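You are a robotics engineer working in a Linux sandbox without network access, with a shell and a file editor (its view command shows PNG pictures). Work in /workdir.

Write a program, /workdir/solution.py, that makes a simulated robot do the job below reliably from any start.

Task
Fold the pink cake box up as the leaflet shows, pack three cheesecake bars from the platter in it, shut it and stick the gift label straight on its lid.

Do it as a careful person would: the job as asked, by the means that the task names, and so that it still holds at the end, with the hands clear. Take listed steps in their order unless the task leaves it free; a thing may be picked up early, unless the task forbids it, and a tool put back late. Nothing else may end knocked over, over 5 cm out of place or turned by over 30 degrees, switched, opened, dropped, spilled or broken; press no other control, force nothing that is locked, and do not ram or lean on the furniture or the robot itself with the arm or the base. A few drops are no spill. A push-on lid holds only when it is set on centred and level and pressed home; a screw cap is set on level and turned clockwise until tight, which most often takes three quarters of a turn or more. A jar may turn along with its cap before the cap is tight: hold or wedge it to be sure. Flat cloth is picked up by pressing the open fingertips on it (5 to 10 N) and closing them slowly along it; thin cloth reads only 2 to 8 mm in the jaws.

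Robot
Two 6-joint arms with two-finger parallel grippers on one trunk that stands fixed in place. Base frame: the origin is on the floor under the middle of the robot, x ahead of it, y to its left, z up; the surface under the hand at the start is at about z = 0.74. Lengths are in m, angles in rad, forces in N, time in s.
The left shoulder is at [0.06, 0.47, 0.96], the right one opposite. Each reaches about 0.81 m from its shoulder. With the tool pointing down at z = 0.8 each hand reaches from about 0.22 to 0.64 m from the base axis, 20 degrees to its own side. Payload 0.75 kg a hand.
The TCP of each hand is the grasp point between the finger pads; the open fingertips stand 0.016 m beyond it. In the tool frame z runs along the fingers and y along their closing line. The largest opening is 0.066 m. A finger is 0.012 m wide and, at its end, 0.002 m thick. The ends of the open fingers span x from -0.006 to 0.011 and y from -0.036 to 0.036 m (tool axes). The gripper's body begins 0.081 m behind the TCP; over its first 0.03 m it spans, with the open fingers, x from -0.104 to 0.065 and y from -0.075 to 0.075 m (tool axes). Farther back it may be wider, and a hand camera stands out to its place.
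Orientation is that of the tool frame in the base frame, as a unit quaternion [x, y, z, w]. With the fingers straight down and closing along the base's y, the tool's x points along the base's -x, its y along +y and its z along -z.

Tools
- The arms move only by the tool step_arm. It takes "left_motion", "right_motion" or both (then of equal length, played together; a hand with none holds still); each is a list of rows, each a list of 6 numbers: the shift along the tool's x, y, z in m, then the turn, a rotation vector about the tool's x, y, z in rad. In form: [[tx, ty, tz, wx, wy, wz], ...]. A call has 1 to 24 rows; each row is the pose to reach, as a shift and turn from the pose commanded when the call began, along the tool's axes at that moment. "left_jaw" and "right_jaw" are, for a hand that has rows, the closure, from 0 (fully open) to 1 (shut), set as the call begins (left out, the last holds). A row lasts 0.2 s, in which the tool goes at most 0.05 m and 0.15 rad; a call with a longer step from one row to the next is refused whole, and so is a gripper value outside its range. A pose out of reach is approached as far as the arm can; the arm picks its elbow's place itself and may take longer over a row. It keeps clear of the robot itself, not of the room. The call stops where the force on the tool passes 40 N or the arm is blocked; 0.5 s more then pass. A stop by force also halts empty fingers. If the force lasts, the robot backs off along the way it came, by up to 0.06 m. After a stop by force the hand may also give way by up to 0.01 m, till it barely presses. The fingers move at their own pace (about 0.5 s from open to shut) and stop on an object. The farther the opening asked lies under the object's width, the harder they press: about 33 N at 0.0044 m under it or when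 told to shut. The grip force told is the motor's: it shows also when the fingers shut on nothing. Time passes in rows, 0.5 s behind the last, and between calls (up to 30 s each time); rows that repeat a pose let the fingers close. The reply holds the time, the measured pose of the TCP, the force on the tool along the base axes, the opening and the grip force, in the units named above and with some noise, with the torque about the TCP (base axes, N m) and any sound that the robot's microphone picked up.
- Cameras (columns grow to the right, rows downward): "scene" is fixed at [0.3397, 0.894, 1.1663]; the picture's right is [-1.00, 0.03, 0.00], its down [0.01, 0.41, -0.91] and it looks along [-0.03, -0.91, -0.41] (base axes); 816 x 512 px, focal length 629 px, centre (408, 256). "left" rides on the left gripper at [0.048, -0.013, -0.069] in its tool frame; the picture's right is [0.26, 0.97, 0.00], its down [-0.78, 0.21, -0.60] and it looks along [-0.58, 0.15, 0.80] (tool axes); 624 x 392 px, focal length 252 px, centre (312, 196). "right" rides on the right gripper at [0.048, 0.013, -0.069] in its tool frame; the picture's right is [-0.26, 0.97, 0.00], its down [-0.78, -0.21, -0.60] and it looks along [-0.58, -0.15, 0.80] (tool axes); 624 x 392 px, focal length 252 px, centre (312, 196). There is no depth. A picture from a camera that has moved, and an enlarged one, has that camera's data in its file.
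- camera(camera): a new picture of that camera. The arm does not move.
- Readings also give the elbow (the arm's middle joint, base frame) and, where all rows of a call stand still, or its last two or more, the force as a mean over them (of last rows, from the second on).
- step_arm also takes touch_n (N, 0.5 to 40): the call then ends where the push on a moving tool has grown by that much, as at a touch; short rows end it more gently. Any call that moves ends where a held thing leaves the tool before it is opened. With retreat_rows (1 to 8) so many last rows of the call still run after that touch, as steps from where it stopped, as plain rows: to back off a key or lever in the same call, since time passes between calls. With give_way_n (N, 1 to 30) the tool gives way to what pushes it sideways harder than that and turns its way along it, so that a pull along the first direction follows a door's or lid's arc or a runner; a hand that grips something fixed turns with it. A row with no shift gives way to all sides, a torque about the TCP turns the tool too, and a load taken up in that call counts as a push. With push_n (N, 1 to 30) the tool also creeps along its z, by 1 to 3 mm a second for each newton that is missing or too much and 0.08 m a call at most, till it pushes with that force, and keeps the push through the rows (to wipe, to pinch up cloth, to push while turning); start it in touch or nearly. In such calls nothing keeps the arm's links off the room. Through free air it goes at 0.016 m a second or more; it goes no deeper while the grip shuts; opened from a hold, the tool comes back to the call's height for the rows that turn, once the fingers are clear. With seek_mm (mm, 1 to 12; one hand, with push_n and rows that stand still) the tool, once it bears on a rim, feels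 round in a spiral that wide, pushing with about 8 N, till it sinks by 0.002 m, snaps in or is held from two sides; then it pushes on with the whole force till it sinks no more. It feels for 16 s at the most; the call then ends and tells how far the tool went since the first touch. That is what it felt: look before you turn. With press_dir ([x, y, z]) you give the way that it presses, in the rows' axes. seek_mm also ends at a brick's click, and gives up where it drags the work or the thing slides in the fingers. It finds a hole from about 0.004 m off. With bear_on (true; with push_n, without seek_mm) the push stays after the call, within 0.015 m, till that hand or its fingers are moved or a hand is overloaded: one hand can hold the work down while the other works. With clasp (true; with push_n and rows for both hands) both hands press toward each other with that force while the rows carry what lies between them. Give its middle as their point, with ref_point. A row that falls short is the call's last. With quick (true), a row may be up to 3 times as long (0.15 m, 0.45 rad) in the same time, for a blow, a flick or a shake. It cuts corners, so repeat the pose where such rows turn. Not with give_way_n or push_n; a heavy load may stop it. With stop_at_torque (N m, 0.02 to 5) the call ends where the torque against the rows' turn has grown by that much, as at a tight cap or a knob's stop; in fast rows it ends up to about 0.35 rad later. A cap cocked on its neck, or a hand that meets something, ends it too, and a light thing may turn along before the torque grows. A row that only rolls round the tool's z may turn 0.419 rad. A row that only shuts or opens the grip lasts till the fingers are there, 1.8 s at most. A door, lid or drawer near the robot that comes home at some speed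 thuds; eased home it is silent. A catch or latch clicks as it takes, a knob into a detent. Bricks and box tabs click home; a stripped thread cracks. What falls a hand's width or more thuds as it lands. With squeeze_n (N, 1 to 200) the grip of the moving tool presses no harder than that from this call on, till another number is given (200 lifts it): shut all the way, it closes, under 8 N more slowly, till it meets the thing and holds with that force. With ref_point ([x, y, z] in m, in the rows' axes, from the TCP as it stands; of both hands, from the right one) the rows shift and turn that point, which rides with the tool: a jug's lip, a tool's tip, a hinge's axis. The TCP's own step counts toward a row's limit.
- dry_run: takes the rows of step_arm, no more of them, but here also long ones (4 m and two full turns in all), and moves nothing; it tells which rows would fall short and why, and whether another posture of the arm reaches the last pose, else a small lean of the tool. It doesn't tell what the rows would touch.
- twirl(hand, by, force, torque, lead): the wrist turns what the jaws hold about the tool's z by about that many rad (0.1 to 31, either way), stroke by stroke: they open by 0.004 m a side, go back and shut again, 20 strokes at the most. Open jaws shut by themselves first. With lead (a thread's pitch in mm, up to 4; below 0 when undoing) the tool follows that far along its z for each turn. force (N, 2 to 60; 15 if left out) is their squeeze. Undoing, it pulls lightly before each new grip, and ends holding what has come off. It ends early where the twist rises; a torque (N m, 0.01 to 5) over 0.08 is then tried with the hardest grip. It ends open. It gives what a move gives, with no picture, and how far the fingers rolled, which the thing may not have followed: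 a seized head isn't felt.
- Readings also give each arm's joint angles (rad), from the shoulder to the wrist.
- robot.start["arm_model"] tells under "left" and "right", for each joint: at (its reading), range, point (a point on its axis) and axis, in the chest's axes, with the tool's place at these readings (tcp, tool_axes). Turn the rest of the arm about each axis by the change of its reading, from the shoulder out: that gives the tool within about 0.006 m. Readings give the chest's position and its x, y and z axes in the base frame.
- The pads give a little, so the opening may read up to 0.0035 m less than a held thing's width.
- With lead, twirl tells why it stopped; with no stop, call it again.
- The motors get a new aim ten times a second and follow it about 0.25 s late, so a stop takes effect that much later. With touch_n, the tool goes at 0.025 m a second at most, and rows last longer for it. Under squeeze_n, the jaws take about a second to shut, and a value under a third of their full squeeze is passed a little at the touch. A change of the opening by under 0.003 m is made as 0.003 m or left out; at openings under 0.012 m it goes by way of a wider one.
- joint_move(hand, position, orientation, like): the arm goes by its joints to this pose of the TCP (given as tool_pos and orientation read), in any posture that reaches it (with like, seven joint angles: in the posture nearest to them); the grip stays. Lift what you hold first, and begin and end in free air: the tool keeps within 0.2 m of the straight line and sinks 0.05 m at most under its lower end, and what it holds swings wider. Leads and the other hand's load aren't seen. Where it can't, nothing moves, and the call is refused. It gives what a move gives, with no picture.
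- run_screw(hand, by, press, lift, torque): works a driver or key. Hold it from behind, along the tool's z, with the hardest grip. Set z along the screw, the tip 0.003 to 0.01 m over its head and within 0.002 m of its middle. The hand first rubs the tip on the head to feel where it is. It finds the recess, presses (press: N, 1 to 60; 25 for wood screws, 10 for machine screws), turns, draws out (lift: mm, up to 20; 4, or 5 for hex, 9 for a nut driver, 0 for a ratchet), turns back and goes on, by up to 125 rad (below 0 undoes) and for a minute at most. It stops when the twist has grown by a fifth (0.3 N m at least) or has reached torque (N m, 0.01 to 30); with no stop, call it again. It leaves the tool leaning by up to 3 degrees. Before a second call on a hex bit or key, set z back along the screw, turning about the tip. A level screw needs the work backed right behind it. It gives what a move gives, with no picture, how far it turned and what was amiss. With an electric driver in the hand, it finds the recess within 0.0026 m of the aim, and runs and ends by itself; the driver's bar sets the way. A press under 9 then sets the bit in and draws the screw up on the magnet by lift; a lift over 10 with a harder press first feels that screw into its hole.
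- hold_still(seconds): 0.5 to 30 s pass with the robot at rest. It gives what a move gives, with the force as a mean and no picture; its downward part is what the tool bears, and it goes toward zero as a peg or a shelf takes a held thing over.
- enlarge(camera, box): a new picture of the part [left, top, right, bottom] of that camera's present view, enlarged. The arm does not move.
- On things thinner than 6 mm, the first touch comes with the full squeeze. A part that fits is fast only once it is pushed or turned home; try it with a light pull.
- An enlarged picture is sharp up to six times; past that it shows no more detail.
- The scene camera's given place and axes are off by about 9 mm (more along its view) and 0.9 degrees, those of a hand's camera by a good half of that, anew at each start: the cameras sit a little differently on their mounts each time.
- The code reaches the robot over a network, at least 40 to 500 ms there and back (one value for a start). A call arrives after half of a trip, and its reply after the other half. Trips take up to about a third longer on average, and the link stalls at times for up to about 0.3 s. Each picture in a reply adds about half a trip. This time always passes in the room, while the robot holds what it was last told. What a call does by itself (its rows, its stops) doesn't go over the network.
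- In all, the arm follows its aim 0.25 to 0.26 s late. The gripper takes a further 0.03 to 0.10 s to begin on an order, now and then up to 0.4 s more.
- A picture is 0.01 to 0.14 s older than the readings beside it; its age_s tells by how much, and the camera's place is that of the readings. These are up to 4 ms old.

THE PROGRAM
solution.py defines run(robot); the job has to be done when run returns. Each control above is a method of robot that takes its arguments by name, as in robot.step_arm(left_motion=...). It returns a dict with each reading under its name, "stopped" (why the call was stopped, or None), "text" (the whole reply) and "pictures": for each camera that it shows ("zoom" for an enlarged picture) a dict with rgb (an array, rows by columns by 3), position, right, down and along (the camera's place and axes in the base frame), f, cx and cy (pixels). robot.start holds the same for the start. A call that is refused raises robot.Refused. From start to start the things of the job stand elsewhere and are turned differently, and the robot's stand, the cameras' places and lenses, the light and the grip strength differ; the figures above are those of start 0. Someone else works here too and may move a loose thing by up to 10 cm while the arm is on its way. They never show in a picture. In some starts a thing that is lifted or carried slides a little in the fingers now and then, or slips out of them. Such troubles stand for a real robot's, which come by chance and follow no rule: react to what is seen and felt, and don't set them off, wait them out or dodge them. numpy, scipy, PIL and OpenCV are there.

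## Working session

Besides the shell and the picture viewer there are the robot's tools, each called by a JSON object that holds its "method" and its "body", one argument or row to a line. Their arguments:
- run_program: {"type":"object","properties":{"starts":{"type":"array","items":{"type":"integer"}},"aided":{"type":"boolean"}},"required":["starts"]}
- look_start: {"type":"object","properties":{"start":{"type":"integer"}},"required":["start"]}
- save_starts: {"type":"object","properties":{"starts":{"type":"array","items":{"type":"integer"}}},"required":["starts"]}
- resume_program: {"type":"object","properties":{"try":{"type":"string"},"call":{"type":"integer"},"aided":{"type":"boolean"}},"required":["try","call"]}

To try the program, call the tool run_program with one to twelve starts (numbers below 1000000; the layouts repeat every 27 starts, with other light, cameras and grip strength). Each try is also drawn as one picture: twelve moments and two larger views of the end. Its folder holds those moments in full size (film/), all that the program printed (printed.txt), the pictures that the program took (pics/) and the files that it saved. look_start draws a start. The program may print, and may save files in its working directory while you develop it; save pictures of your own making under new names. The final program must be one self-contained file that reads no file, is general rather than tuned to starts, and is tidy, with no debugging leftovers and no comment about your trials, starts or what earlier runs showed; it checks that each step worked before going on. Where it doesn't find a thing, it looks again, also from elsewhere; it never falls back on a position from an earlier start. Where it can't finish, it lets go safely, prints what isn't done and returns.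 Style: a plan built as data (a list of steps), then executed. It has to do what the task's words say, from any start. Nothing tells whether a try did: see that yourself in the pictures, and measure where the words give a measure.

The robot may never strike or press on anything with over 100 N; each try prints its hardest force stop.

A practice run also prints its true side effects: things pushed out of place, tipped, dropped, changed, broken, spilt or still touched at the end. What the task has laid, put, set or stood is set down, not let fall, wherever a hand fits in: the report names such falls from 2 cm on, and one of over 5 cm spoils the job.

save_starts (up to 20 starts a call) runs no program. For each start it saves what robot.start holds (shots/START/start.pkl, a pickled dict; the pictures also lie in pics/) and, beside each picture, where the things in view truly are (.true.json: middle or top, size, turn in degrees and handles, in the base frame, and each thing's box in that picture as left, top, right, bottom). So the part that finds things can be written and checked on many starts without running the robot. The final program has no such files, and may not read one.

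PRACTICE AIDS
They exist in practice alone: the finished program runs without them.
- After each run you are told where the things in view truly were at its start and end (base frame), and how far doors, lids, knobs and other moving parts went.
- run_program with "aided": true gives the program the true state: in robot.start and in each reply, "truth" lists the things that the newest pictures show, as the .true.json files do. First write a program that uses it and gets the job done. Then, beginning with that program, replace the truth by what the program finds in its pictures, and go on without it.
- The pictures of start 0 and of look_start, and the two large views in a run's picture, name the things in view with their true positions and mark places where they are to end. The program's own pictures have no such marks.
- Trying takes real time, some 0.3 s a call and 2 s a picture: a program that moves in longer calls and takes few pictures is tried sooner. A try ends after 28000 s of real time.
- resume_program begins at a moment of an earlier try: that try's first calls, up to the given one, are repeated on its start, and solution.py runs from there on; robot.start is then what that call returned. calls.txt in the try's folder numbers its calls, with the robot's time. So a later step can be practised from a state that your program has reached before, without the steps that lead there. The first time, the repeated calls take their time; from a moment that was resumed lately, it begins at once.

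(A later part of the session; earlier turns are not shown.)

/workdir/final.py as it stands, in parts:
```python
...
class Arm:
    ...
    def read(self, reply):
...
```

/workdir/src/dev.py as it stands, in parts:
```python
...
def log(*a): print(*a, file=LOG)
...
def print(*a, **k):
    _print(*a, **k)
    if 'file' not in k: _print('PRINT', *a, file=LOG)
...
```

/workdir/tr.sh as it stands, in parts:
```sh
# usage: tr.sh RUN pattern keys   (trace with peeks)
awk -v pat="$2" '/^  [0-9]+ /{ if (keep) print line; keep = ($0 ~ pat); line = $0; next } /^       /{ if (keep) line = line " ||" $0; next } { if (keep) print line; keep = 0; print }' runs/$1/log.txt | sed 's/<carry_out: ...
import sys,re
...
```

```bash
cd /workdir; for r in 27 30 35; do echo "#### $r"; grep -v '^  ' runs/089_start$r/log.txt | sed -n '/next 11/,$p' | cut -c1-230; done
```

```text
#### 27
== call 520 t=929 next 11:crease the left wall | F=90 B=81 LFE=87 LBE=83 LI=22 RFE=86 RBE=80 RI=22 | 0.335 0.000 -90 tilt 0
LIFT right 0.7
LOOK 554 3343/0.88 3350/0.88 cpu 2.4 err [-1.2  3.4  1.1] LFE+4 RFE+6 || F=89 B=80 LFE=87 LBE=84 LO=40 LT=41 LI=23 RFE=86 RBE=80 RI=22 | 0.334 0.000 -90 tilt 0
== call 555 t=1000 next 12:latch the left wall | F=89 B=80 LFE=87 LBE=84 LO=40 LT=41 LI=23 RFE=86 RBE=80 RI=22 | 0.334 0.000 -90 tilt 0
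LIFT right 0.6
LOOK 637 3048/0.80 3035/0.87 cpu 2.3 err [0.3 3.6 0.4] LBE+7 LO+24 LT+53 LI+23 RFE+6 || F=89 B=83 LFE=87 LBE=84 LO=52 LT=38 LI=68 RFE=86 RBE=80 RI=22 | 0.332 0.002 -89 tilt 0
LIFT right 0.6
LOOK 709 3118/0.83 3135/0.90 cpu 2.3 err [-0.8  2.7  0.7] LBE+7 LO+8 LI-12 RFE+6 || F=89 B=83 LFE=87 LBE=84 LO=52 LT=40 LI=68 RFE=86 RBE=80 RI=22 | 0.332 0.002 -89 tilt 0
LIFT right 0.6
LOOK 796 3068/0.83 3102/0.91 cpu 1.6 err [-0.4  2.9  0.8] LBE+7 LO+7 LI-13 RFE+6 || F=88 B=83 LFE=87 LBE=84 LO=52 LT=39 LI=69 RFE=86 RBE=80 RI=22 | 0.331 0.003 -89 tilt 0
LIFT right 0.7
LOOK 872 3012/0.87 3027/0.94 cpu 2.9 err [-1.   2.5  0.9] LBE+7 LT+5 LI-13 RFE+6 || F=88 B=83 LFE=87 LBE=82 LO=51 LT=37 LI=69 RFE=86 RBE=80 RI=22 | 0.332 0.004 -89 tilt 0
PRINT FAILED 12 latch the left wall it did not work in 4 tries
PRINT END step 12 t=1484 real 1939 | F=88 B=83 LFE=87 LBE=82 LO=51 LT=37 LI=69 RFE=86 RBE=80 RI=22 | 0.332 0.004 -89 tilt 0
#### 30
== call 468 t=915 next 11:crease the left wall | F=90 B=87 LFE=87 LBE=83 LI=21 RFE=88 RBE=83 RI=23 | 0.335 0.000 -91 tilt 0
STATION [  0.34   -0.001 -90.694] -> [  0.345  -0.03  -88.   ]
LIFT left -0.0
LIFT right 1.4
LOOK 494 4139/0.94 cpu 0.7 err [ 4.4 -0.5  0.1] LFE+5 LBE+5 RFE+4 || F=89 B=84 LFE=87 LBE=83 LI=21 RFE=88 RBE=83 RI=23 | 0.343 -0.028 -89 tilt 0
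LIFT right 1.3
LOOK 534 3656/0.90 3582/0.80 cpu 4.0 err [ 4.4 -0.8  0.4] LFE+5 LBE+4 RFE+4 || F=89 B=82 LFE=87 LBE=84 LO=44 LT=41 LI=24 RFE=88 RBE=83 RI=23 | 0.341 -0.028 -88 tilt 0
== call 535 t=1058 next 12:latch the left wall | F=89 B=82 LFE=87 LBE=84 LO=44 LT=41 LI=24 RFE=88 RBE=83 RI=23 | 0.341 -0.028 -88 tilt 0
LIFT right 1.3
LOOK 614 3555/0.80 3547/0.91 cpu 1.9 err [5.  0.3 0.2] LBE+6 LT+49 LI+25 RFE+4 || F=89 B=83 LFE=87 LBE=84 LO=52 LT=40 LI=65 RFE=88 RBE=83 RI=23 | 0.339 -0.029 -88 tilt 0
LIFT right 1.4
LOOK 691 3555/0.77 3583/0.88 cpu 1.8 err [ 4.9 -0.8  0.2] LBE+6 LO+6 LI-12 RFE+5 || F=88 B=84 LFE=87 LBE=84 LO=52 LT=39 LI=67 RFE=88 RBE=83 RI=23 | 0.339 -0.028 -88 tilt 0
LIFT right 1.4
LOOK 773 3514/0.73 3525/0.86 cpu 2.1 err [ 5.3  1.4 -0.1] LBE+7 LO+10 LT+49 LI+22 RFE+5 || F=88 B=84 LFE=87 LBE=84 LO=51 LT=40 LI=68 RFE=87 RBE=83 RI=22 | 0.339 -0.029 -88 tilt 0
LIFT right 1.2
LOOK 851 3510/0.73 3547/0.84 cpu 2.5 err [5.6 0.  0.2] LBE+6 LO+6 LI-11 RFE+5 || F=87 B=85 LFE=87 LBE=84 LO=52 LT=41 LI=68 RFE=87 RBE=83 RI=22 | 0.337 -0.027 -88 tilt 0
PRINT FAILED 12 latch the left wall it did not work in 4 tries
PRINT END step 12 t=1596 real 2158 | F=87 B=85 LFE=87 LBE=84 LO=52 LT=41 LI=68 RFE=87 RBE=83 RI=22 | 0.337 -0.027 -88 tilt 0
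#### 35
== call 418 t=709 next 11:crease the left wall | F=86 B=86 LFE=88 LBE=83 LI=23 RFE=87 RBE=83 RI=22 | 0.340 0.000 -90 tilt 0
LIFT right -0.7
LOOK 455 3585/0.96 3584/0.96 cpu 3.9 err [ 0.1 -0.2  0.3] LFE+4 || F=86 B=84 LFE=88 LBE=84 LO=44 LT=40 LI=22 RFE=87 RBE=83 RI=22 | 0.339 0.001 -90 tilt 0
== call 456 t=783 next 12:latch the left wall | F=86 B=84 LFE=88 LBE=84 LO=44 LT=40 LI=22 RFE=87 RBE=83 RI=22 | 0.339 0.001 -90 tilt 0
LIFT right -0.5
LOOK 535 3389/0.88 3387/0.91 cpu 2.5 err [ 0.3 -0.6  0.2] LBE+6 LT+49 LI+25 || F=86 B=84 LFE=88 LBE=84 LO=49 LT=41 LI=65 RFE=87 RBE=83 RI=22 | 0.338 0.000 -90 tilt 0
LIFT right -0.6
LOOK 618 3433/0.87 3417/0.97 cpu 2.3 err [ 0.3 -0.8  0.1] LBE+6 LT+50 LI+23 || F=86 B=83 LFE=88 LBE=84 LO=51 LT=39 LI=67 RFE=86 RBE=83 RI=22 | 0.338 0.001 -90 tilt 0
LIFT right -0.5
LOOK 693 3501/0.87 3492/0.99 cpu 2.2 err [ 0.4 -0.4  0. ] LBE+7 LT+49 LI+22 || F=86 B=83 LFE=88 LBE=84 LO=51 LT=40 LI=68 RFE=86 RBE=82 RI=22 | 0.337 0.001 -90 tilt 0
LIFT right -0.4
LOOK 775 3501/0.88 3502/0.98 cpu 1.9 err [ 0.6 -0.  -0.1] LBE+7 LT+48 LI+21 || F=86 B=83 LFE=88 LBE=84 LO=52 LT=41 LI=69 RFE=86 RBE=82 RI=22 | 0.336 0.001 -90 tilt 0
PRINT FAILED 12 latch the left wall it did not work in 4 tries
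PRINT END step 12 t=1254 real 1668 | F=86 B=83 LFE=88 LBE=84 LO=52 LT=41 LI=69 RFE=86 RBE=82 RI=22 | 0.336 0.001 -90 tilt 0
```

```bash
cd /workdir; for r in 27 33; do echo "#### $r"; grep 'latch_side' runs/089_start$r/log.txt | head -45 | sed 's/<carry_out:[0-9]*//' | cut -c1-200; done
```

```text
#### 27
  565 step latch_side:1352 L[-248.4  -33.2  232. ] F[ 0  1 -1] w65.9
  566 join latch_side:1352
  567 join latch_side:1352
  568 join latch_side:1352
  569 join latch_side:1352
  570 join latch_side:1352
  571 join latch_side:1352
  572 step latch_side:1352 L[-212.1  -23.8  126.5] F[-1 -1  0] w65.9
  573 step latch_side:1353 L[-178.5  -22.8   72.9] F[-2 -1  1] w65.9
  574 step latch_side:1354 L[-96.2 -23.4  60.4] F[-2 -1  1] w65.9
  575 step latch_side:1355 L[-81.  -23.5  62.2] F[-2 -1  1] w65.9
  576 step latch_side:1356 L[-86.5 -23.4  61.5] F[1 1 0] w65.9
  577 step latch_side:1357 L[-88.  -23.6  61.1] F[ 2  2 -2] w50.2
  578 step latch_side:1359 L[-75.3 -22.9  62.9] F[-3 -1  2] w50.2
  579 step latch_side:1359 L[-75.  -22.9  62.5] F[-1 -1  2] w50.2
  580 step latch_side:1359 L[-75.9 -22.7  61.7] F[-1 -1  2] w49.9
  581 step latch_side:1359 L[-73.8 -22.7  56.9] F[-1  0  1] w49.9
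  582 step latch_side:1359 L[-72.9 -23.6  50.6] F[-2 -2  1] w49.9
  583 step latch_side:1359 L[-72.  -23.5  43.3] F[-2  0  1] w49.9
  584 step latch_side:1361 L[-74.1 -23.9  39.9] F[-2 -1  3] w50.1
  585 step latch_side:1362 L[-75.3 -24.2  39.1] F[-2 -1  2] w39.5
  586 step latch_side:1361 L[-78.8 -25.4  37.3] F[ 3  2 -1] w42.2
  587 step latch_side:1362 L[-79.8 -25.4  37.2] F[3 1 0] w31.0
  588 step latch_side:1361 L[-81.1 -25.8  37. ] F[ 5  2 -2] w30.6
  589 step latch_side:1362 L[-83.3 -25.7  36.8] F[ 3 -1  0] w23.7
  590 step latch_side:1362 L[-83.4 -25.7  36.7] F[2 0 1] w23.7
  591 step latch_side:1362 L[-83.7 -25.8  36.4] F[3 1 0] w23.2
  592 step latch_side:1365 L[-83.7 -26.6  27.1] F[1 0 0] w23.0 stopped in row 3 (left hand): the held thing left the tool; the commanded pose is now the measured one
  593 join latch_side:1365
  594 join latch_side:1365
  595 step latch_side:1365 R[ 51.4 -24.8   2.7] F[-1  0 22] w0.0
  596 step latch_side:1365 L[-84.4 -27.5  26.9] F[-1 -1  3] w23.0
  597 step latch_side:1366 L[-88.9 -26.7  25.7] F[ 0 -1  1] w13.0 stopped in row 1 (left hand): the held thing left the tool; the commanded pose is now the measured one
  598 join latch_side:1366
  599 join latch_side:1366
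  600 step latch_side:1366 R[ 51.8 -25.2   2.8] F[ 2  0 25] w0.0
  601 step latch_side:1366 L[-90.7 -27.7  25.4] F[1 0 2] w12.6
  602 step latch_side:1367 L[-92.1 -27.8  25. ] F[ 1 -1  2] w8.3
  603 step latch_side:1371 L[-92.1 -27.8  25. ] F[1 0 1] w8.6
  604 step latch_side:1373 L[-91.8 -27.3  24.1] F[-6 -4 18] w9.0
  605 step latch_side:1373 L[-91.8 -25.4  16.9] F[-6 -4 18] w9.0
  606 step latch_side:1373 L[-91.8 -24.    9.2] F[-6 -3 18] w9.1
  607 step latch_side:1374 L[-91.8 -23.7   8.9] F[2 1 3] w8.6
  608 step latch_side:1375 L[-91.4 -23.8   9. ] F[ 1  0 -1] w29.9
  609 step latch_side:1376 L[-91.4 -24.2  85.7] F[ 0  0 -1] w29.8
#### 33
  456 step latch_side:1352 L[-253.4  -39.7  232.5] F[0 1 0] w66.1
  457 join latch_side:1352
  458 join latch_side:1352
  459 join latch_side:1352
  460 join latch_side:1352
  461 join latch_side:1352
  462 join latch_side:1352
  463 step latch_side:1352 L[-212.8  -18.5  127.3] F[-1 -3  0] w66.1
  464 step latch_side:1353 L[-178.7  -18.2   73.9] F[-2 -2  1] w66.1
  465 step latch_side:1353 L[-175.7  -16.9   74.9] F[ 0 -1  1] w66.1
  466 step latch_side:1353 L[-176.2  -18.9   74.1] F[0 1 0] w66.1
  467 step latch_side:1354 L[-100.3  -25.9   59.5] F[-1 -2  1] w66.1
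  468 step latch_side:1355 L[-85.1 -25.8  61.9] F[-3 -1  1] w66.1
  469 step latch_side:1356 L[-89.4 -26.   61.7] F[2 1 0] w66.1
  470 step latch_side:1357 L[-90.5 -25.7  61.4] F[ 2  1 -2] w50.2
  471 step latch_side:1359 L[-79.1 -25.1  62.5] F[-3 -2  1] w50.2
  472 step latch_side:1359 L[-78.6 -25.   62.7] F[-3  0  0] w50.2
  473 step latch_side:1359 L[-76.8 -25.7  63.2] F[-3  0  0] w50.2
  474 step latch_side:1359 L[-72.8 -27.1  59.2] F[-2 -2  3] w50.2
  475 step latch_side:1359 L[-73.2 -26.8  58.7] F[-1 -2  1] w50.2
  476 step latch_side:1359 L[-73.9 -27.4  58.2] F[-2 -1  1] w50.2
  477 step latch_side:1359 L[-73.9 -26.4  52.5] F[-2 -2  1] w50.2
  478 step latch_side:1359 L[-73.1 -25.6  44.6] F[-1 -1  2] w50.2
  479 step latch_side:1361 L[-75.  -25.4  41.8] F[-1 -2  1] w50.2
  480 step latch_side:1362 L[-75.5 -25.6  41.5] F[-3  0  1] w38.8
  481 step latch_side:1361 L[-77.6 -26.1  39.6] F[ 4  2 -1] w39.1
  482 step latch_side:1362 L[-80.2 -25.8  39.1] F[3 1 0] w33.1
  483 step latch_side:1361 L[-80.9 -26.1  39.5] F[ 5  2 -1] w33.4
  484 step latch_side:1362 L[-83.7 -26.2  38.9] F[ 3  1 -2] w22.0
  485 step latch_side:1365 L[-85.7 -25.2  29.2] F[0 0 3] w21.3
  486 step latch_side:1366 L[-86.8 -25.2  29.8] F[7 2 3] w14.4
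  487 step latch_side:1367 L[-89.5 -25.3  30.1] F[6 0 1] w8.4
  488 step latch_side:1371 L[-89.6 -25.3  30.1] F[6 1 0] w8.7
  489 step latch_side:1373 L[-89.3 -25.   28.7] F[-2 -4 19] w9.1 heard: click, click
  490 step latch_side:1373 L[-89.6 -23.6  22.1] F[-2 -3 19] w9.1
  491 step latch_side:1373 L[-89.7 -22.5  14.4] F[-3 -3 19] w9.1
  492 step latch_side:1374 L[-89.8 -22.6  13.5] F[ 8  4 -1] w8.7
  493 step latch_side:1375 L[-89.4 -22.4  13.4] F[0 1 0] w29.6
  494 step latch_side:1376 L[-96.4 -22.6  90.8] F[ 0 -1 -2] w29.6
  495 step park:961<latch_side:1377 L[-256.2  -38.1  229.6] F[2 1 1] w29.6
  496 join park:961<latch_side:1377
  497 join park:961<latch_side:1377
  498 join park:961<latch_side:1377
  499 join park:961<latch_side:1377
  500 join park:961<latch_side:1377
```

```bash
cd /workdir; cat > /tmp/la.py <<'E'
import re,sys,glob,os
for d in sorted(sum([glob.glob('runs/'+p) for p in sys.argv[1:]],[])):
    f=d+'/log.txt'
    if not os.path.exists(f): continue
    L=open(f).read().split('\n')
    att=[];cur=[];prev=''
    for l in L:
        if l.startswith('LOOK'):
            if any('latch_side' in x for x in cur): att.append((cur,l,prev))
            cur=[];prev=l
        elif l.startswith('  '): cur.append(l)
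        elif l.startswith('PRINT'): cur.append(l)
    for cur,look,prev in att:
        rows=[]
        for l in cur:
            m=re.match(r'\s+(\d+) step (\S+) ([LR])\[\s*(\S+)\s+(\S+)\s+(\S+?)\s*\] F\[\s*(\S+)\s+(\S+)\s+(\S+?)\s*\] w(\S+)(.*)',l)
            if m: rows.append((int(m[1]),m[2],m[3],*map(float,m.groups()[3:10]),m[11]))
        hold=[r for r in rows if 'hold' in r[1].split('<')[0]]
        if not hold: continue
        side='L' if hold[0][2]=='R' else 'R'
        R=[r for r in rows if r[2]==side and r[1].startswith('latch')]
        sq=[i for i,r in enumerate(R) if 6<r[9]<11]
        clicks=[(r[0]-R[sq[0]][0] if sq else r[0], r[10].count('click')) for r in rows if 'click' in r[10]]
        tr=look.split('||')[1]; pv=prev.split('||')[1]
        g=lambda s,k:(re.search(r'\b'+k+r'=(\S+)',s) or [0,'0'])[1]
        s=''
        if sq:
            r=R[sq[0]]; p=[x for x in R[sq[0]:] if x[8]>10 and x[9]>6][:1]
            s=f'sq {r[3:6]} F{r[6:9]} w{r[9]} press {p[0][3:9] if p else None}'
        else: s='JAM '+str([r[9] for r in R[-8:]])
        err=re.search(r'err (\[.*?\])',prev)
        print(d[5:],side,R[0][0] if R else '',s,'clk',clicks,'F',g(pv,'F'),'B',g(pv,'B'),'->',g(tr,side+'O'),err and err[1])
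E
python3 /tmp/la.py '08[3-9]*' | sed 's/\.0\b//g; s/, / /g' | cut -c1-200
```

```text
083_start3 L 558 sq (-89.6 -22.9 30.5) F(3 1 -2) w8.5 press (-89.4 -22.9 30.5 -8 -4 19) clk [(6 2)] F 89 B 81 -> 90 [ 4.1 -1.2 -0.2]
084_start10 L 621 sq (-86.7 -28.2 25.9) F(0 0 1) w10.8 press (-87.9 -28.8 25.5 -5 -5 17) clk [] F 87 B 80 -> 51 [ 3.6 -0.2 -0.9]
084_start10 L 772 sq (-90.7 -25.3 29.9) F(7 1 0) w8.6 press (-90.6 -25 29.9 0 -4 18) clk [(37 2)] F 86 B 83 -> 90 [ 3.4 -0.2 -0.6]
084_start10 R 956 sq (91.1 -20.4 29.1) F(-2 1 0) w8.6 press (90.7 -20 28.6 4 -4 18) clk [(4 2)] F 88 B 88 -> 90 [ 4.6 -0.6 -0.9]
084_start11 L 532 sq (-88.9 -22.4 28.2) F(5 2 0) w8.6 press (-88.9 -22.2 28.3 -3 -3 16) clk [(39 2)] F 88 B 82 -> 90 [-0.5 -4.  -0.8]
084_start11 R 703 sq (87.2 -20.8 33.5) F(-4 1 3) w8.6 press (87.3 -20.6 33.2 2 -3 16) clk [(37 2)] F 88 B 88 -> 90 [-0.1 -4.7 -1.4]
084_start3 L 530 sq (-90 -23 31.2) F(2 0 -1) w8.5 press (-89.3 -22.6 30.4 -7 -4 18) clk [] F 89 B 83 -> 90 [ 4.3 -0.6 -0.4]
084_start3 L 659 sq (-90.4 -24.2 24.6) F(6 1 0) w8.7 press (-90.2 -24.2 24.6 -3 -2 15) clk [] F 88 B 88 -> 90 [ 5.8 -0.9  0.2]
084_start3 L 789 sq (-90.8 -25.9 22.9) F(7 2 0) w8.7 press (-90.7 -25.9 23.1 -3 -1 14) clk [] F 88 B 88 -> 90 [ 5.6 -1.1 -0.8]
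084_start4 L 593 sq (-91.6 -19.3 31.2) F(4 0 0) w8.8 press (-91.4 -19.3 30.5 -5 -3 18) clk [(2 2)] F 88 B 84 -> 90 [-1.  -1.   0.2]
084_start4 R 761 sq (90.1 -28 28.8) F(-3 -1 1) w8.8 press (89.8 -27.4 27.3 5 -5 18) clk [(37 2)] F 88 B 88 -> 90 [-1.6 -0.3 -0.1]
084_start5 L 549 sq (-86 -25.8 28.5) F(7 2 0) w8.4 press (-85.8 -25.8 28.6 -3 -3 20) clk [(6 2)] F 89 B 83 -> 90 [ 3.2 -1.5 -0.7]
084_start5 R 725 sq (88.4 -21.3 27.9) F(-7 1 0) w8.5 press (88.4 -21.2 27.7 3 -3 15) clk [(37 2)] F 89 B 88 -> 90 [ 3.3 -2.1 -0.4]
084_start6 L 562 sq (-88.8 -24.6 27.4) F(6 1 0) w8.6 press (-88.8 -24.5 27 -1 -3 17) clk [(4 2)] F 90 B 84 -> 90 [ 3.8  0.2 -0.6]
084_start6 R 748 sq (89.5 -23.2 28.4) F(-4 1 0) w8.6 press (89.5 -22.7 27.8 5 -4 18) clk [(37 2)] F 90 B 88 -> 90 [ 4.  -0.2 -0.3]
084_start7 L 496 sq (-88.5 -26.6 33.6) F(3 2 -1) w8.7 press (-88.3 -26.2 33.1 -4 -5 17) clk [(37 2)] F 88 B 85 -> 90 [-0.3 -4.2 -0.7]
084_start7 R 667 sq (89.5 -30.4 27.3) F(-5 0 1) w8.7 press (89.4 -30.1 26.7 2 -5 18) clk [(6 2)] F 88 B 88 -> 90 [-0.4 -4.2 -1.1]
084_start8 L 523 sq (-89.2 -23.1 27.7) F(3 0 1) w8.6 press (-89.1 -22.9 27.6 -6 -3 18) clk [(4 2)] F 90 B 85 -> 90 [ 1.3 -0.8 -0.1]
084_start8 R 696 JAM [41.2 31.7 31.7 32 31.9 22.7 22.3 18.4] clk [] F 90 B 88 -> 51 [ 1.4 -1.6  0.1]
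084_start8 R 785 JAM [41.4 41.2 41.2 33.1 33.3 24.5 21.8 17.3] clk [] F 90 B 88 -> 51 [ 1.4 -1.   0.4]
084_start8 R 878 sq (89.5 -25.8 26.6) F(-3 0 3) w8.5 press (89.4 -25.4 26.5 7 -5 20) clk [(6 2)] F 90 B 89 -> 90 [ 2.4 -1.6  0.2]
089_start27 L 565 sq (-92.1 -27.8 25) F(1 -1 2) w8.3 press (-91.8 -27.3 24.1 -6 -4 18) clk [] F 89 B 80 -> 52 [-1.2  3.4  1.1]
089_start27 L 647 sq (-89.5 -24.9 26) F(6 1 1) w8.3 press (-89.5 -24.8 25.5 -4 -3 16) clk [] F 89 B 83 -> 52 [0.3 3.6 0.4]
089_start27 L 719 sq (-91.3 -25.7 28.4) F(7 1 1) w8.3 press (-90.9 -25.4 27.8 -3 -4 17) clk [] F 89 B 83 -> 52 [-0.8  2.7  0.7]
089_start27 L 807 sq (-90.1 -26.7 26.2) F(2 0 1) w9.4 press (-91.1 -27.1 25.4 -3 -3 17) clk [] F 88 B 83 -> 51 [-0.4  2.9  0.8]
089_start29 L 515 sq (-91.1 -25 32.2) F(5 1 1) w8.3 press (-90.9 -24.8 31.9 -3 -6 19) clk [(5 2)] F 90 B 83 -> 90 [ 4.5 -0.  -0.4]
089_start29 R 637 JAM [22.1 21.8 21.8 18.9 18.9 23.4 16.6 16.3] clk [] F 89 B 88 -> 51 [ 4.9 -0.1 -0.6]
089_start29 R 708 JAM [32.3 21.8 21.8 19.8 19.8 23 16.3 15.7] clk [] F 89 B 88 -> 51 [ 4.8 -0.   0.5]
089_start29 R 773 JAM [32 22.4 22.4 19.5 19.2 23.4 16.6 16.3] clk [] F 89 B 88 -> 51 [ 4.5 -0.5  0.2]
089_start29 R 833 sq (90.4 -25.7 27.4) F(-1 1 -1) w8.6 press (90 -25.5 27.3 8 -5 21) clk [(3 2)] F 90 B 88 -> 90 [ 4.2 -0.6  0. ]
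089_start30 L 545 sq (-88.7 -24.8 28.9) F(6 1 0) w8.4 press (-88.5 -24.7 28.6 -4 -4 17) clk [] F 89 B 82 -> 52 [ 4.4 -0.8  0.4]
089_start30 L 623 sq (-88.2 -23.8 27.9) F(3 1 -1) w10.5 press (-88.1 -23.9 28 -4 -2 16) clk [] F 89 B 83 -> 52 [5.  0.3 0.2]
089_start30 L 701 sq (-88.5 -28.3 23.3) F(6 2 1) w8.2 press (-88.4 -28.2 23.3 -3 -4 15) clk [] F 88 B 84 -> 51 [ 4.9 -0.8  0.2]
089_start30 L 784 sq (-88.5 -25.1 29.4) F(8 1 0) w8.4 press (-88.3 -25.2 29.7 -1 -4 17) clk [] F 88 B 84 -> 52 [ 5.3  1.4 -0.1]
089_start31 L 561 sq (-89.9 -29.2 26) F(5 1 0) w8.3 press (-89.7 -29.1 24.3 -3 -3 16) clk [(23 2)] F 88 B 84 -> 90 [ 0.3 -0.6 -0.4]
089_start31 R 682 sq (89.6 -26.1 29.8) F(-6 0 -1) w8.3 press (89.7 -25.7 27.9 2 -3 17) clk [(2 2)] F 88 B 88 -> 90 [-0.2 -1.3 -0.4]
089_start33 L 456 sq (-89.5 -25.3 30.1) F(6 0 1) w8.4 press (-89.3 -25 28.7 -2 -4 19) clk [(2 2)] F 90 B 84 -> 90 [ 3.9  0.7 -0.1]
089_start33 R 570 sq (88.7 -25.3 31.2) F(-2 -1 5) w8.4 press (88.4 -25.1 29.6 4 -3 20) clk [(2 2)] F 88 B 88 -> 90 [ 2.7 -0.4 -0.2]
089_start35 L 467 sq (-89.3 -21.7 27.6) F(3 1 2) w8.5 press (-89.2 -21.5 27.6 -6 -4 18) clk [] F 86 B 84 -> 49 [ 0.1 -0.2  0.3]
089_start35 L 545 sq (-90.5 -21.6 25.8) F(2 1 -1) w10.8 press (-90.7 -21.6 25.8 -6 -4 17) clk [] F 86 B 84 -> 51 [ 0.3 -0.6  0.2]
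089_start35 L 627 sq (-91.3 -26 24.1) F(6 2 0) w8.3 press (-91.2 -25.8 24.3 -1 -3 18) clk [] F 86 B 83 -> 51 [ 0.3 -0.8  0.1]
089_start35 L 703 sq (-90.7 -27.2 26.6) F(6 1 -1) w8.3 press (-90.7 -27 26.5 -3 -4 16) clk [] F 86 B 83 -> 52 [ 0.4 -0.4  0. ]
089_start36 L 483 sq (-89.3 -23 31.1) F(5 0 1) w8.4 press (-89.2 -22.8 30.2 -4 -4 17) clk [(3 2)] F 90 B 84 -> 90 [-2.3 -2.5 -0.7]
089_start36 R 595 sq (88.6 -24.9 31.1) F(-7 0 1) w8.4 press (88.5 -24.7 30.8 1 -3 15) clk [(22 2)] F 90 B 88 -> 90 [-2.1 -2.7 -1. ]
089_start37 L 561 sq (-88.8 -24.1 30.7) F(4 1 -1) w8.5 press (-88.7 -24 30.7 -3 -4 18) clk [] F 88 B 82 -> 50 [ 3.6 -0.4 -0.7]
089_start37 L 636 sq (-88.6 -24.4 25.4) F(5 1 0) w8.3 press (-88.5 -24.2 25.4 -4 -4 15) clk [(23 2)] F 86 B 84 -> 90 [ 4.9 -0.8 -1.1]
089_start37 R 753 sq (90.9 -25.2 39.2) F(-4 2 0) w8.5 press (90.5 -22.9 28.9 6 -3 17) clk [(2 2)] F 88 B 88 -> 90 [ 3.9 -0.9 -0.6]
089_start38 L 547 sq (-89 -26.9 28.5) F(5 0 -1) w8.2 press (-89.1 -25.1 24.8 -6 -5 13) clk [(23 2)] F 88 B 81 -> 90 [ 0.3 -4.7 -1.2]
089_start38 R 665 sq (89.1 -25 29) F(-4 0 1) w8.4 press (89 -24.6 27.7 3 -5 17) clk [(4 2)] F 88 B 88 -> 90 [ 0.1 -5.6 -1.2]
089_start39 L 583 sq (-89.4 -23.4 26.8) F(4 1 -1) w8.3 press (-89.1 -23.3 25.8 -5 -3 17) clk [(23 2)] F 88 B 82 -> 90 [-3.4 -4.9 -0.7]
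089_start39 R 695 sq (88.4 -24 28.5) F(-2 0 1) w8.3 press (88 -23.9 28.1 5 -5 21) clk [(3 2)] F 88 B 88 -> 90 [-2.2 -4.8 -0.2]
089_start40 L 601 sq (-90.5 -22.7 29.2) F(3 1 4) w8.3 press (-90.1 -22.6 28.5 -6 -4 16) clk [(21 2)] F 89 B 82 -> 90 [0.6 3.8 0.8]
089_start40 R 739 sq (88 -24.8 27) F(0 -1 -1) w10.1 press (88.5 -25.7 26 5 -4 17) clk [(28 2)] F 89 B 88 -> 90 [1.7 4.2 0.4]
```

```bash
cd /workdir; ls runs/089_start35 runs/089_start35/film; ls runs/089_start35/pics | tail -12; sed -n '/next 12/,/LOOK 535/p' runs/089_start35/log.txt | sed 's/<carry_out:[0-9]*//' | cut -c1-170 | grep -v join
```

```text
runs/089_start35:
calls.txt
film
film.png
log.txt
look0033.pkl
look0061.pkl
look0081.pkl
look0101.pkl
look0123.pkl
look0145.pkl
look0169.pkl
look0223.pkl
look0265.pkl
look0293.pkl
look0334.pkl
look0357.pkl
look0387.pkl
look0417.pkl
look0455.pkl
look0535.pkl
look0618.pkl
look0693.pkl
look0775.pkl
pics
printed.txt
solution.py

runs/089_start35/film:
00_0s.png
01_64s.png
02_163s.png
03_266s.png
04_405s.png
05_528s.png
06_645s.png
07_835s.png
08_906s.png
09_1015s.png
10_1142s.png
11_1254s.png
737_right.json
737_right.png
740_right.json
740_right.png
741_scene.json
741_scene.png
818_scene.json
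818_scene.png
819_left.json
819_left.png
820_right.json
820_right.png
== call 456 t=783 next 12:latch the left wall | F=86 B=84 LFE=88 LBE=84 LO=44 LT=40 LI=22 RFE=87 RBE=83 RI=22 | 0.339 0.001 -90 tilt 0
  457 step hover:1052<hold:1059 R[245.2 -43.8 234.9] F[ 1 -1  0] w0.0
  458 step hover:1052<hold:1059 R[ 48.9 -21.7 113.9] F[3 0 1] w0.0
  459 came has_moved:1039<glance:1046 right
  460 came has_moved:1039<glance:1046 scene
  461 step hover:1054<hold:1059 R[ 46.  -19.2  18.7] F[ 0 -1  1] w0.0
  462 step hover:1054<hold:1059 R[ 48.3 -21.8  14.3] F[0 1 0] w0.0
  463 step hover:1054<hold:1059 R[ 50.3 -23.3  12.6] F[-2  0  0] w0.0
  464 step hold:1060<hold_floor:1310 R[ 49.1 -22.5   8. ] F[0 0 0] w0.0
  465 step hold:1061<hold_floor:1310 R[ 51.3 -24.    2.6] F[-4  2 21] w0.0
  466 step hold:1063<hold_floor:1310 R[ 51.4 -24.    2.6] F[-3  3 24] w0.0
LIFT right -0.5
  467 step latch_side:1352 L[-251.   -42.8  234.1] F[ 0  2 -1] w66.0
  474 step latch_side:1352 L[-214.2  -22.5  130.8] F[ 0  0 -1] w66.0
  475 step latch_side:1353 L[-179.8  -22.6   75.7] F[-1 -2  1] w66.0
  476 step latch_side:1353 L[-177.2  -22.8   75.1] F[-2 -1  1] w66.0
  477 step latch_side:1353 L[-177.9  -21.9   74.2] F[-1 -2  1] w66.0
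  478 step latch_side:1354 L[-95.7 -21.1  61.1] F[-2 -2  2] w66.0
  479 step latch_side:1355 L[-80.7 -21.4  63.6] F[-2 -1  1] w66.0
  480 step latch_side:1356 L[-87.6 -20.9  61.1] F[ 2  2 -1] w66.0
  481 step latch_side:1357 L[-88.4 -20.6  62.2] F[ 1  1 -1] w50.1
  482 step latch_side:1359 L[-75.8 -20.2  63.1] F[-3 -1  3] w50.1
  483 step latch_side:1359 L[-72.  -21.   58.8] F[-2  0  1] w50.1
  484 step latch_side:1359 L[-72.  -21.1  58.3] F[-1 -1  2] w50.1
  485 step latch_side:1359 L[-72.8 -21.1  57.5] F[-1 -1  1] w49.9
  486 step latch_side:1359 L[-72.8 -21.1  57.5] F[0 0 1] w49.9
  487 step latch_side:1359 L[-76.3 -19.5  50.7] F[-1 -1  2] w49.9
  488 step latch_side:1359 L[-74.8 -19.4  51.3] F[-2  0  1] w50.4
  489 step latch_side:1359 L[-73.9 -19.7  51.2] F[-2 -1  1] w50.4
  490 step latch_side:1359 L[-71.2 -19.5  44.4] F[-2 -1  2] w49.9
  491 step latch_side:1359 L[-71.1 -19.5  44.4] F[-2  0  2] w50.1
  492 step latch_side:1359 L[-71.  -19.5  44.4] F[ 0 -1  2] w50.1
  493 step latch_side:1359 L[-71.7 -19.9  44.3] F[-1  0  1] w49.9
  494 step latch_side:1361 L[-76.5 -20.   39.8] F[-1 -2  2] w50.1
  495 step latch_side:1362 L[-76.5 -20.1  39.9] F[-2 -1  2] w39.1
  496 step latch_side:1361 L[-79.9 -20.3  37.9] F[ 4  1 -1] w39.3
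  497 step latch_side:1362 L[-80.8 -20.4  37.8] F[4 1 0] w30.4
  498 step latch_side:1361 L[-83.5 -20.8  36.5] F[ 6  2 -1] w30.4
  499 step latch_side:1362 L[-84.7 -21.   36.2] F[ 3  2 -1] w23.7
  500 step latch_side:1365 L[-85.3 -21.7  28. ] F[-1 -1  2] w23.7
  501 step latch_side:1366 L[-87.6 -21.9  27.8] F[4 1 2] w13.6
  502 step latch_side:1367 L[-89.3 -21.7  27.6] F[3 1 2] w8.5
  503 step latch_side:1371 L[-89.3 -21.7  27.6] F[3 0 1] w8.5
  504 step latch_side:1373 L[-89.2 -21.5  27.6] F[-6 -4 18] w8.5
  505 step latch_side:1373 L[-89.3 -20.6  24.2] F[-8 -5 24] w8.7
  506 step latch_side:1373 L[-89.2 -19.1  16. ] F[-7 -5 23] w8.7
  507 step latch_side:1374 L[-89.4 -19.2  15.4] F[4 2 0] w8.5
  508 step latch_side:1375 L[-89.4 -19.7  15.7] F[-1 -1  0] w29.9
  509 step latch_side:1376 L[-90.5 -20.2  94. ] F[ 1  0 -2] w29.7
  510 step park:961<latch_side:1377 L[-253.2  -36.1  231.5] F[1 1 0] w29.7
  518 step park:961<latch_side:1377 L[-251.6  -41.3  232. ] F[ 0  0 -2] w65.5
  519 step hover:1052<latch_side:1379 L[-247.   -41.3  235. ] F[0 1 0] w0.0
  520 step hover:1052<latch_side:1379 L[-88.2  -8.4 112. ] F[-1 -1  0] w0.0
  521 step hover:1054<latch_side:1379 L[-87.2  -8.4  80. ] F[1 0 1] w0.0
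  522 step latch_side:1381 L[-86.3  -8.1  68.1] F[0 0 5] w0.0
  523 step latch_side:1381 L[-86.   -7.9  67.6] F[ 1  0 15] w0.0
  524 step latch_side:1381 L[-85.9  -7.7  67.3] F[ 2  0 24] w0.0
  525 step let_go:1074<latch_side:1382 L[-85.7  -7.9  67.3] F[ 0 -1  8] w0.0
  526 step let_go:1075<latch_side:1382 L[-86.4  -8.5 104.7] F[ 1  0 -2] w0.0
  527 step park:961<latch_side:1383 L[-249.8  -44.1  229.4] F[ 0 -1  0] w66.0
  528 step park:961<latch_side:1383 L[-252.4  -41.   227. ] F[ 1 -2  0] w66.0
  529 step let_go:1074<latch_side:1384 R[ 52.7 -24.9   3.2] F[ 2 -2  1] w0.0
  530 step let_go:1075<latch_side:1384 R[ 50.  -24.1 115.1] F[ 0  0 -1] w0.0
  531 step park:961<look:1025 R[249.9 -49.7 234.8] F[-1  1  1] w66.0
  532 step park:961<look:1025 R[251.4 -46.  234. ] F[-2  1  1] w66.0
  533 came look:1026 scene
  534 came look:1026 left
  535 came look:1026 right
LOOK 535 3389/0.88 3387/0.91 cpu 2.5 err [ 0.3 -0.6  0.2] LBE+6 LT+49 LI+25 || F=86 B=84 LFE=88 LBE=84 LO=49 LT=41 LI=65 RFE=87 RBE=83 RI=22 | 0.338 0.000 -90 tilt 0
```

```bash
cd /workdir; grep -l "latch" runs/*/log.txt | tr '\n' ' '; for r in $(grep -l "latch_side" runs/*/log.txt); do if grep -A1 latch_side $r | grep -q '^       '; then echo PEEKED $r; fi; done
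```

```text
runs/076_start2/log.txt runs/077_start10/log.txt runs/077_start12/log.txt runs/077_start13/log.txt runs/077_start3/log.txt runs/077_start6/log.txt runs/077_start8/log.txt runs/078_start3/log.txt runs/079_start3/log.txt runs/080_start8/log.txt runs/082_start3/log.txt runs/083_start3/log.txt runs/084_start10/log.txt runs/084_start11/log.txt runs/084_start3/log.txt runs/084_start4/log.txt runs/084_start5/log.txt runs/084_start6/log.txt runs/084_start7/log.txt runs/084_start8/log.txt runs/089_start27/log.txt runs/089_start29/log.txt runs/089_start30/log.txt runs/089_start31/log.txt runs/089_start33/log.txt runs/089_start35/log.txt runs/089_start36/log.txt runs/089_start37/log.txt runs/089_start38/log.txt runs/089_start39/log.txt runs/089_start40/log.txt PEEKED runs/078_start3/log.txt
PEEKED runs/079_start3/log.txt
PEEKED runs/080_start8/log.txt
PEEKED runs/082_start3/log.txt
PEEKED runs/083_start3/log.txt
PEEKED runs/084_start10/log.txt
PEEKED runs/084_start11/log.txt
PEEKED runs/084_start3/log.txt
PEEKED runs/084_start4/log.txt
PEEKED runs/084_start5/log.txt
PEEKED runs/084_start6/log.txt
PEEKED runs/084_start7/log.txt
PEEKED runs/084_start8/log.txt
```

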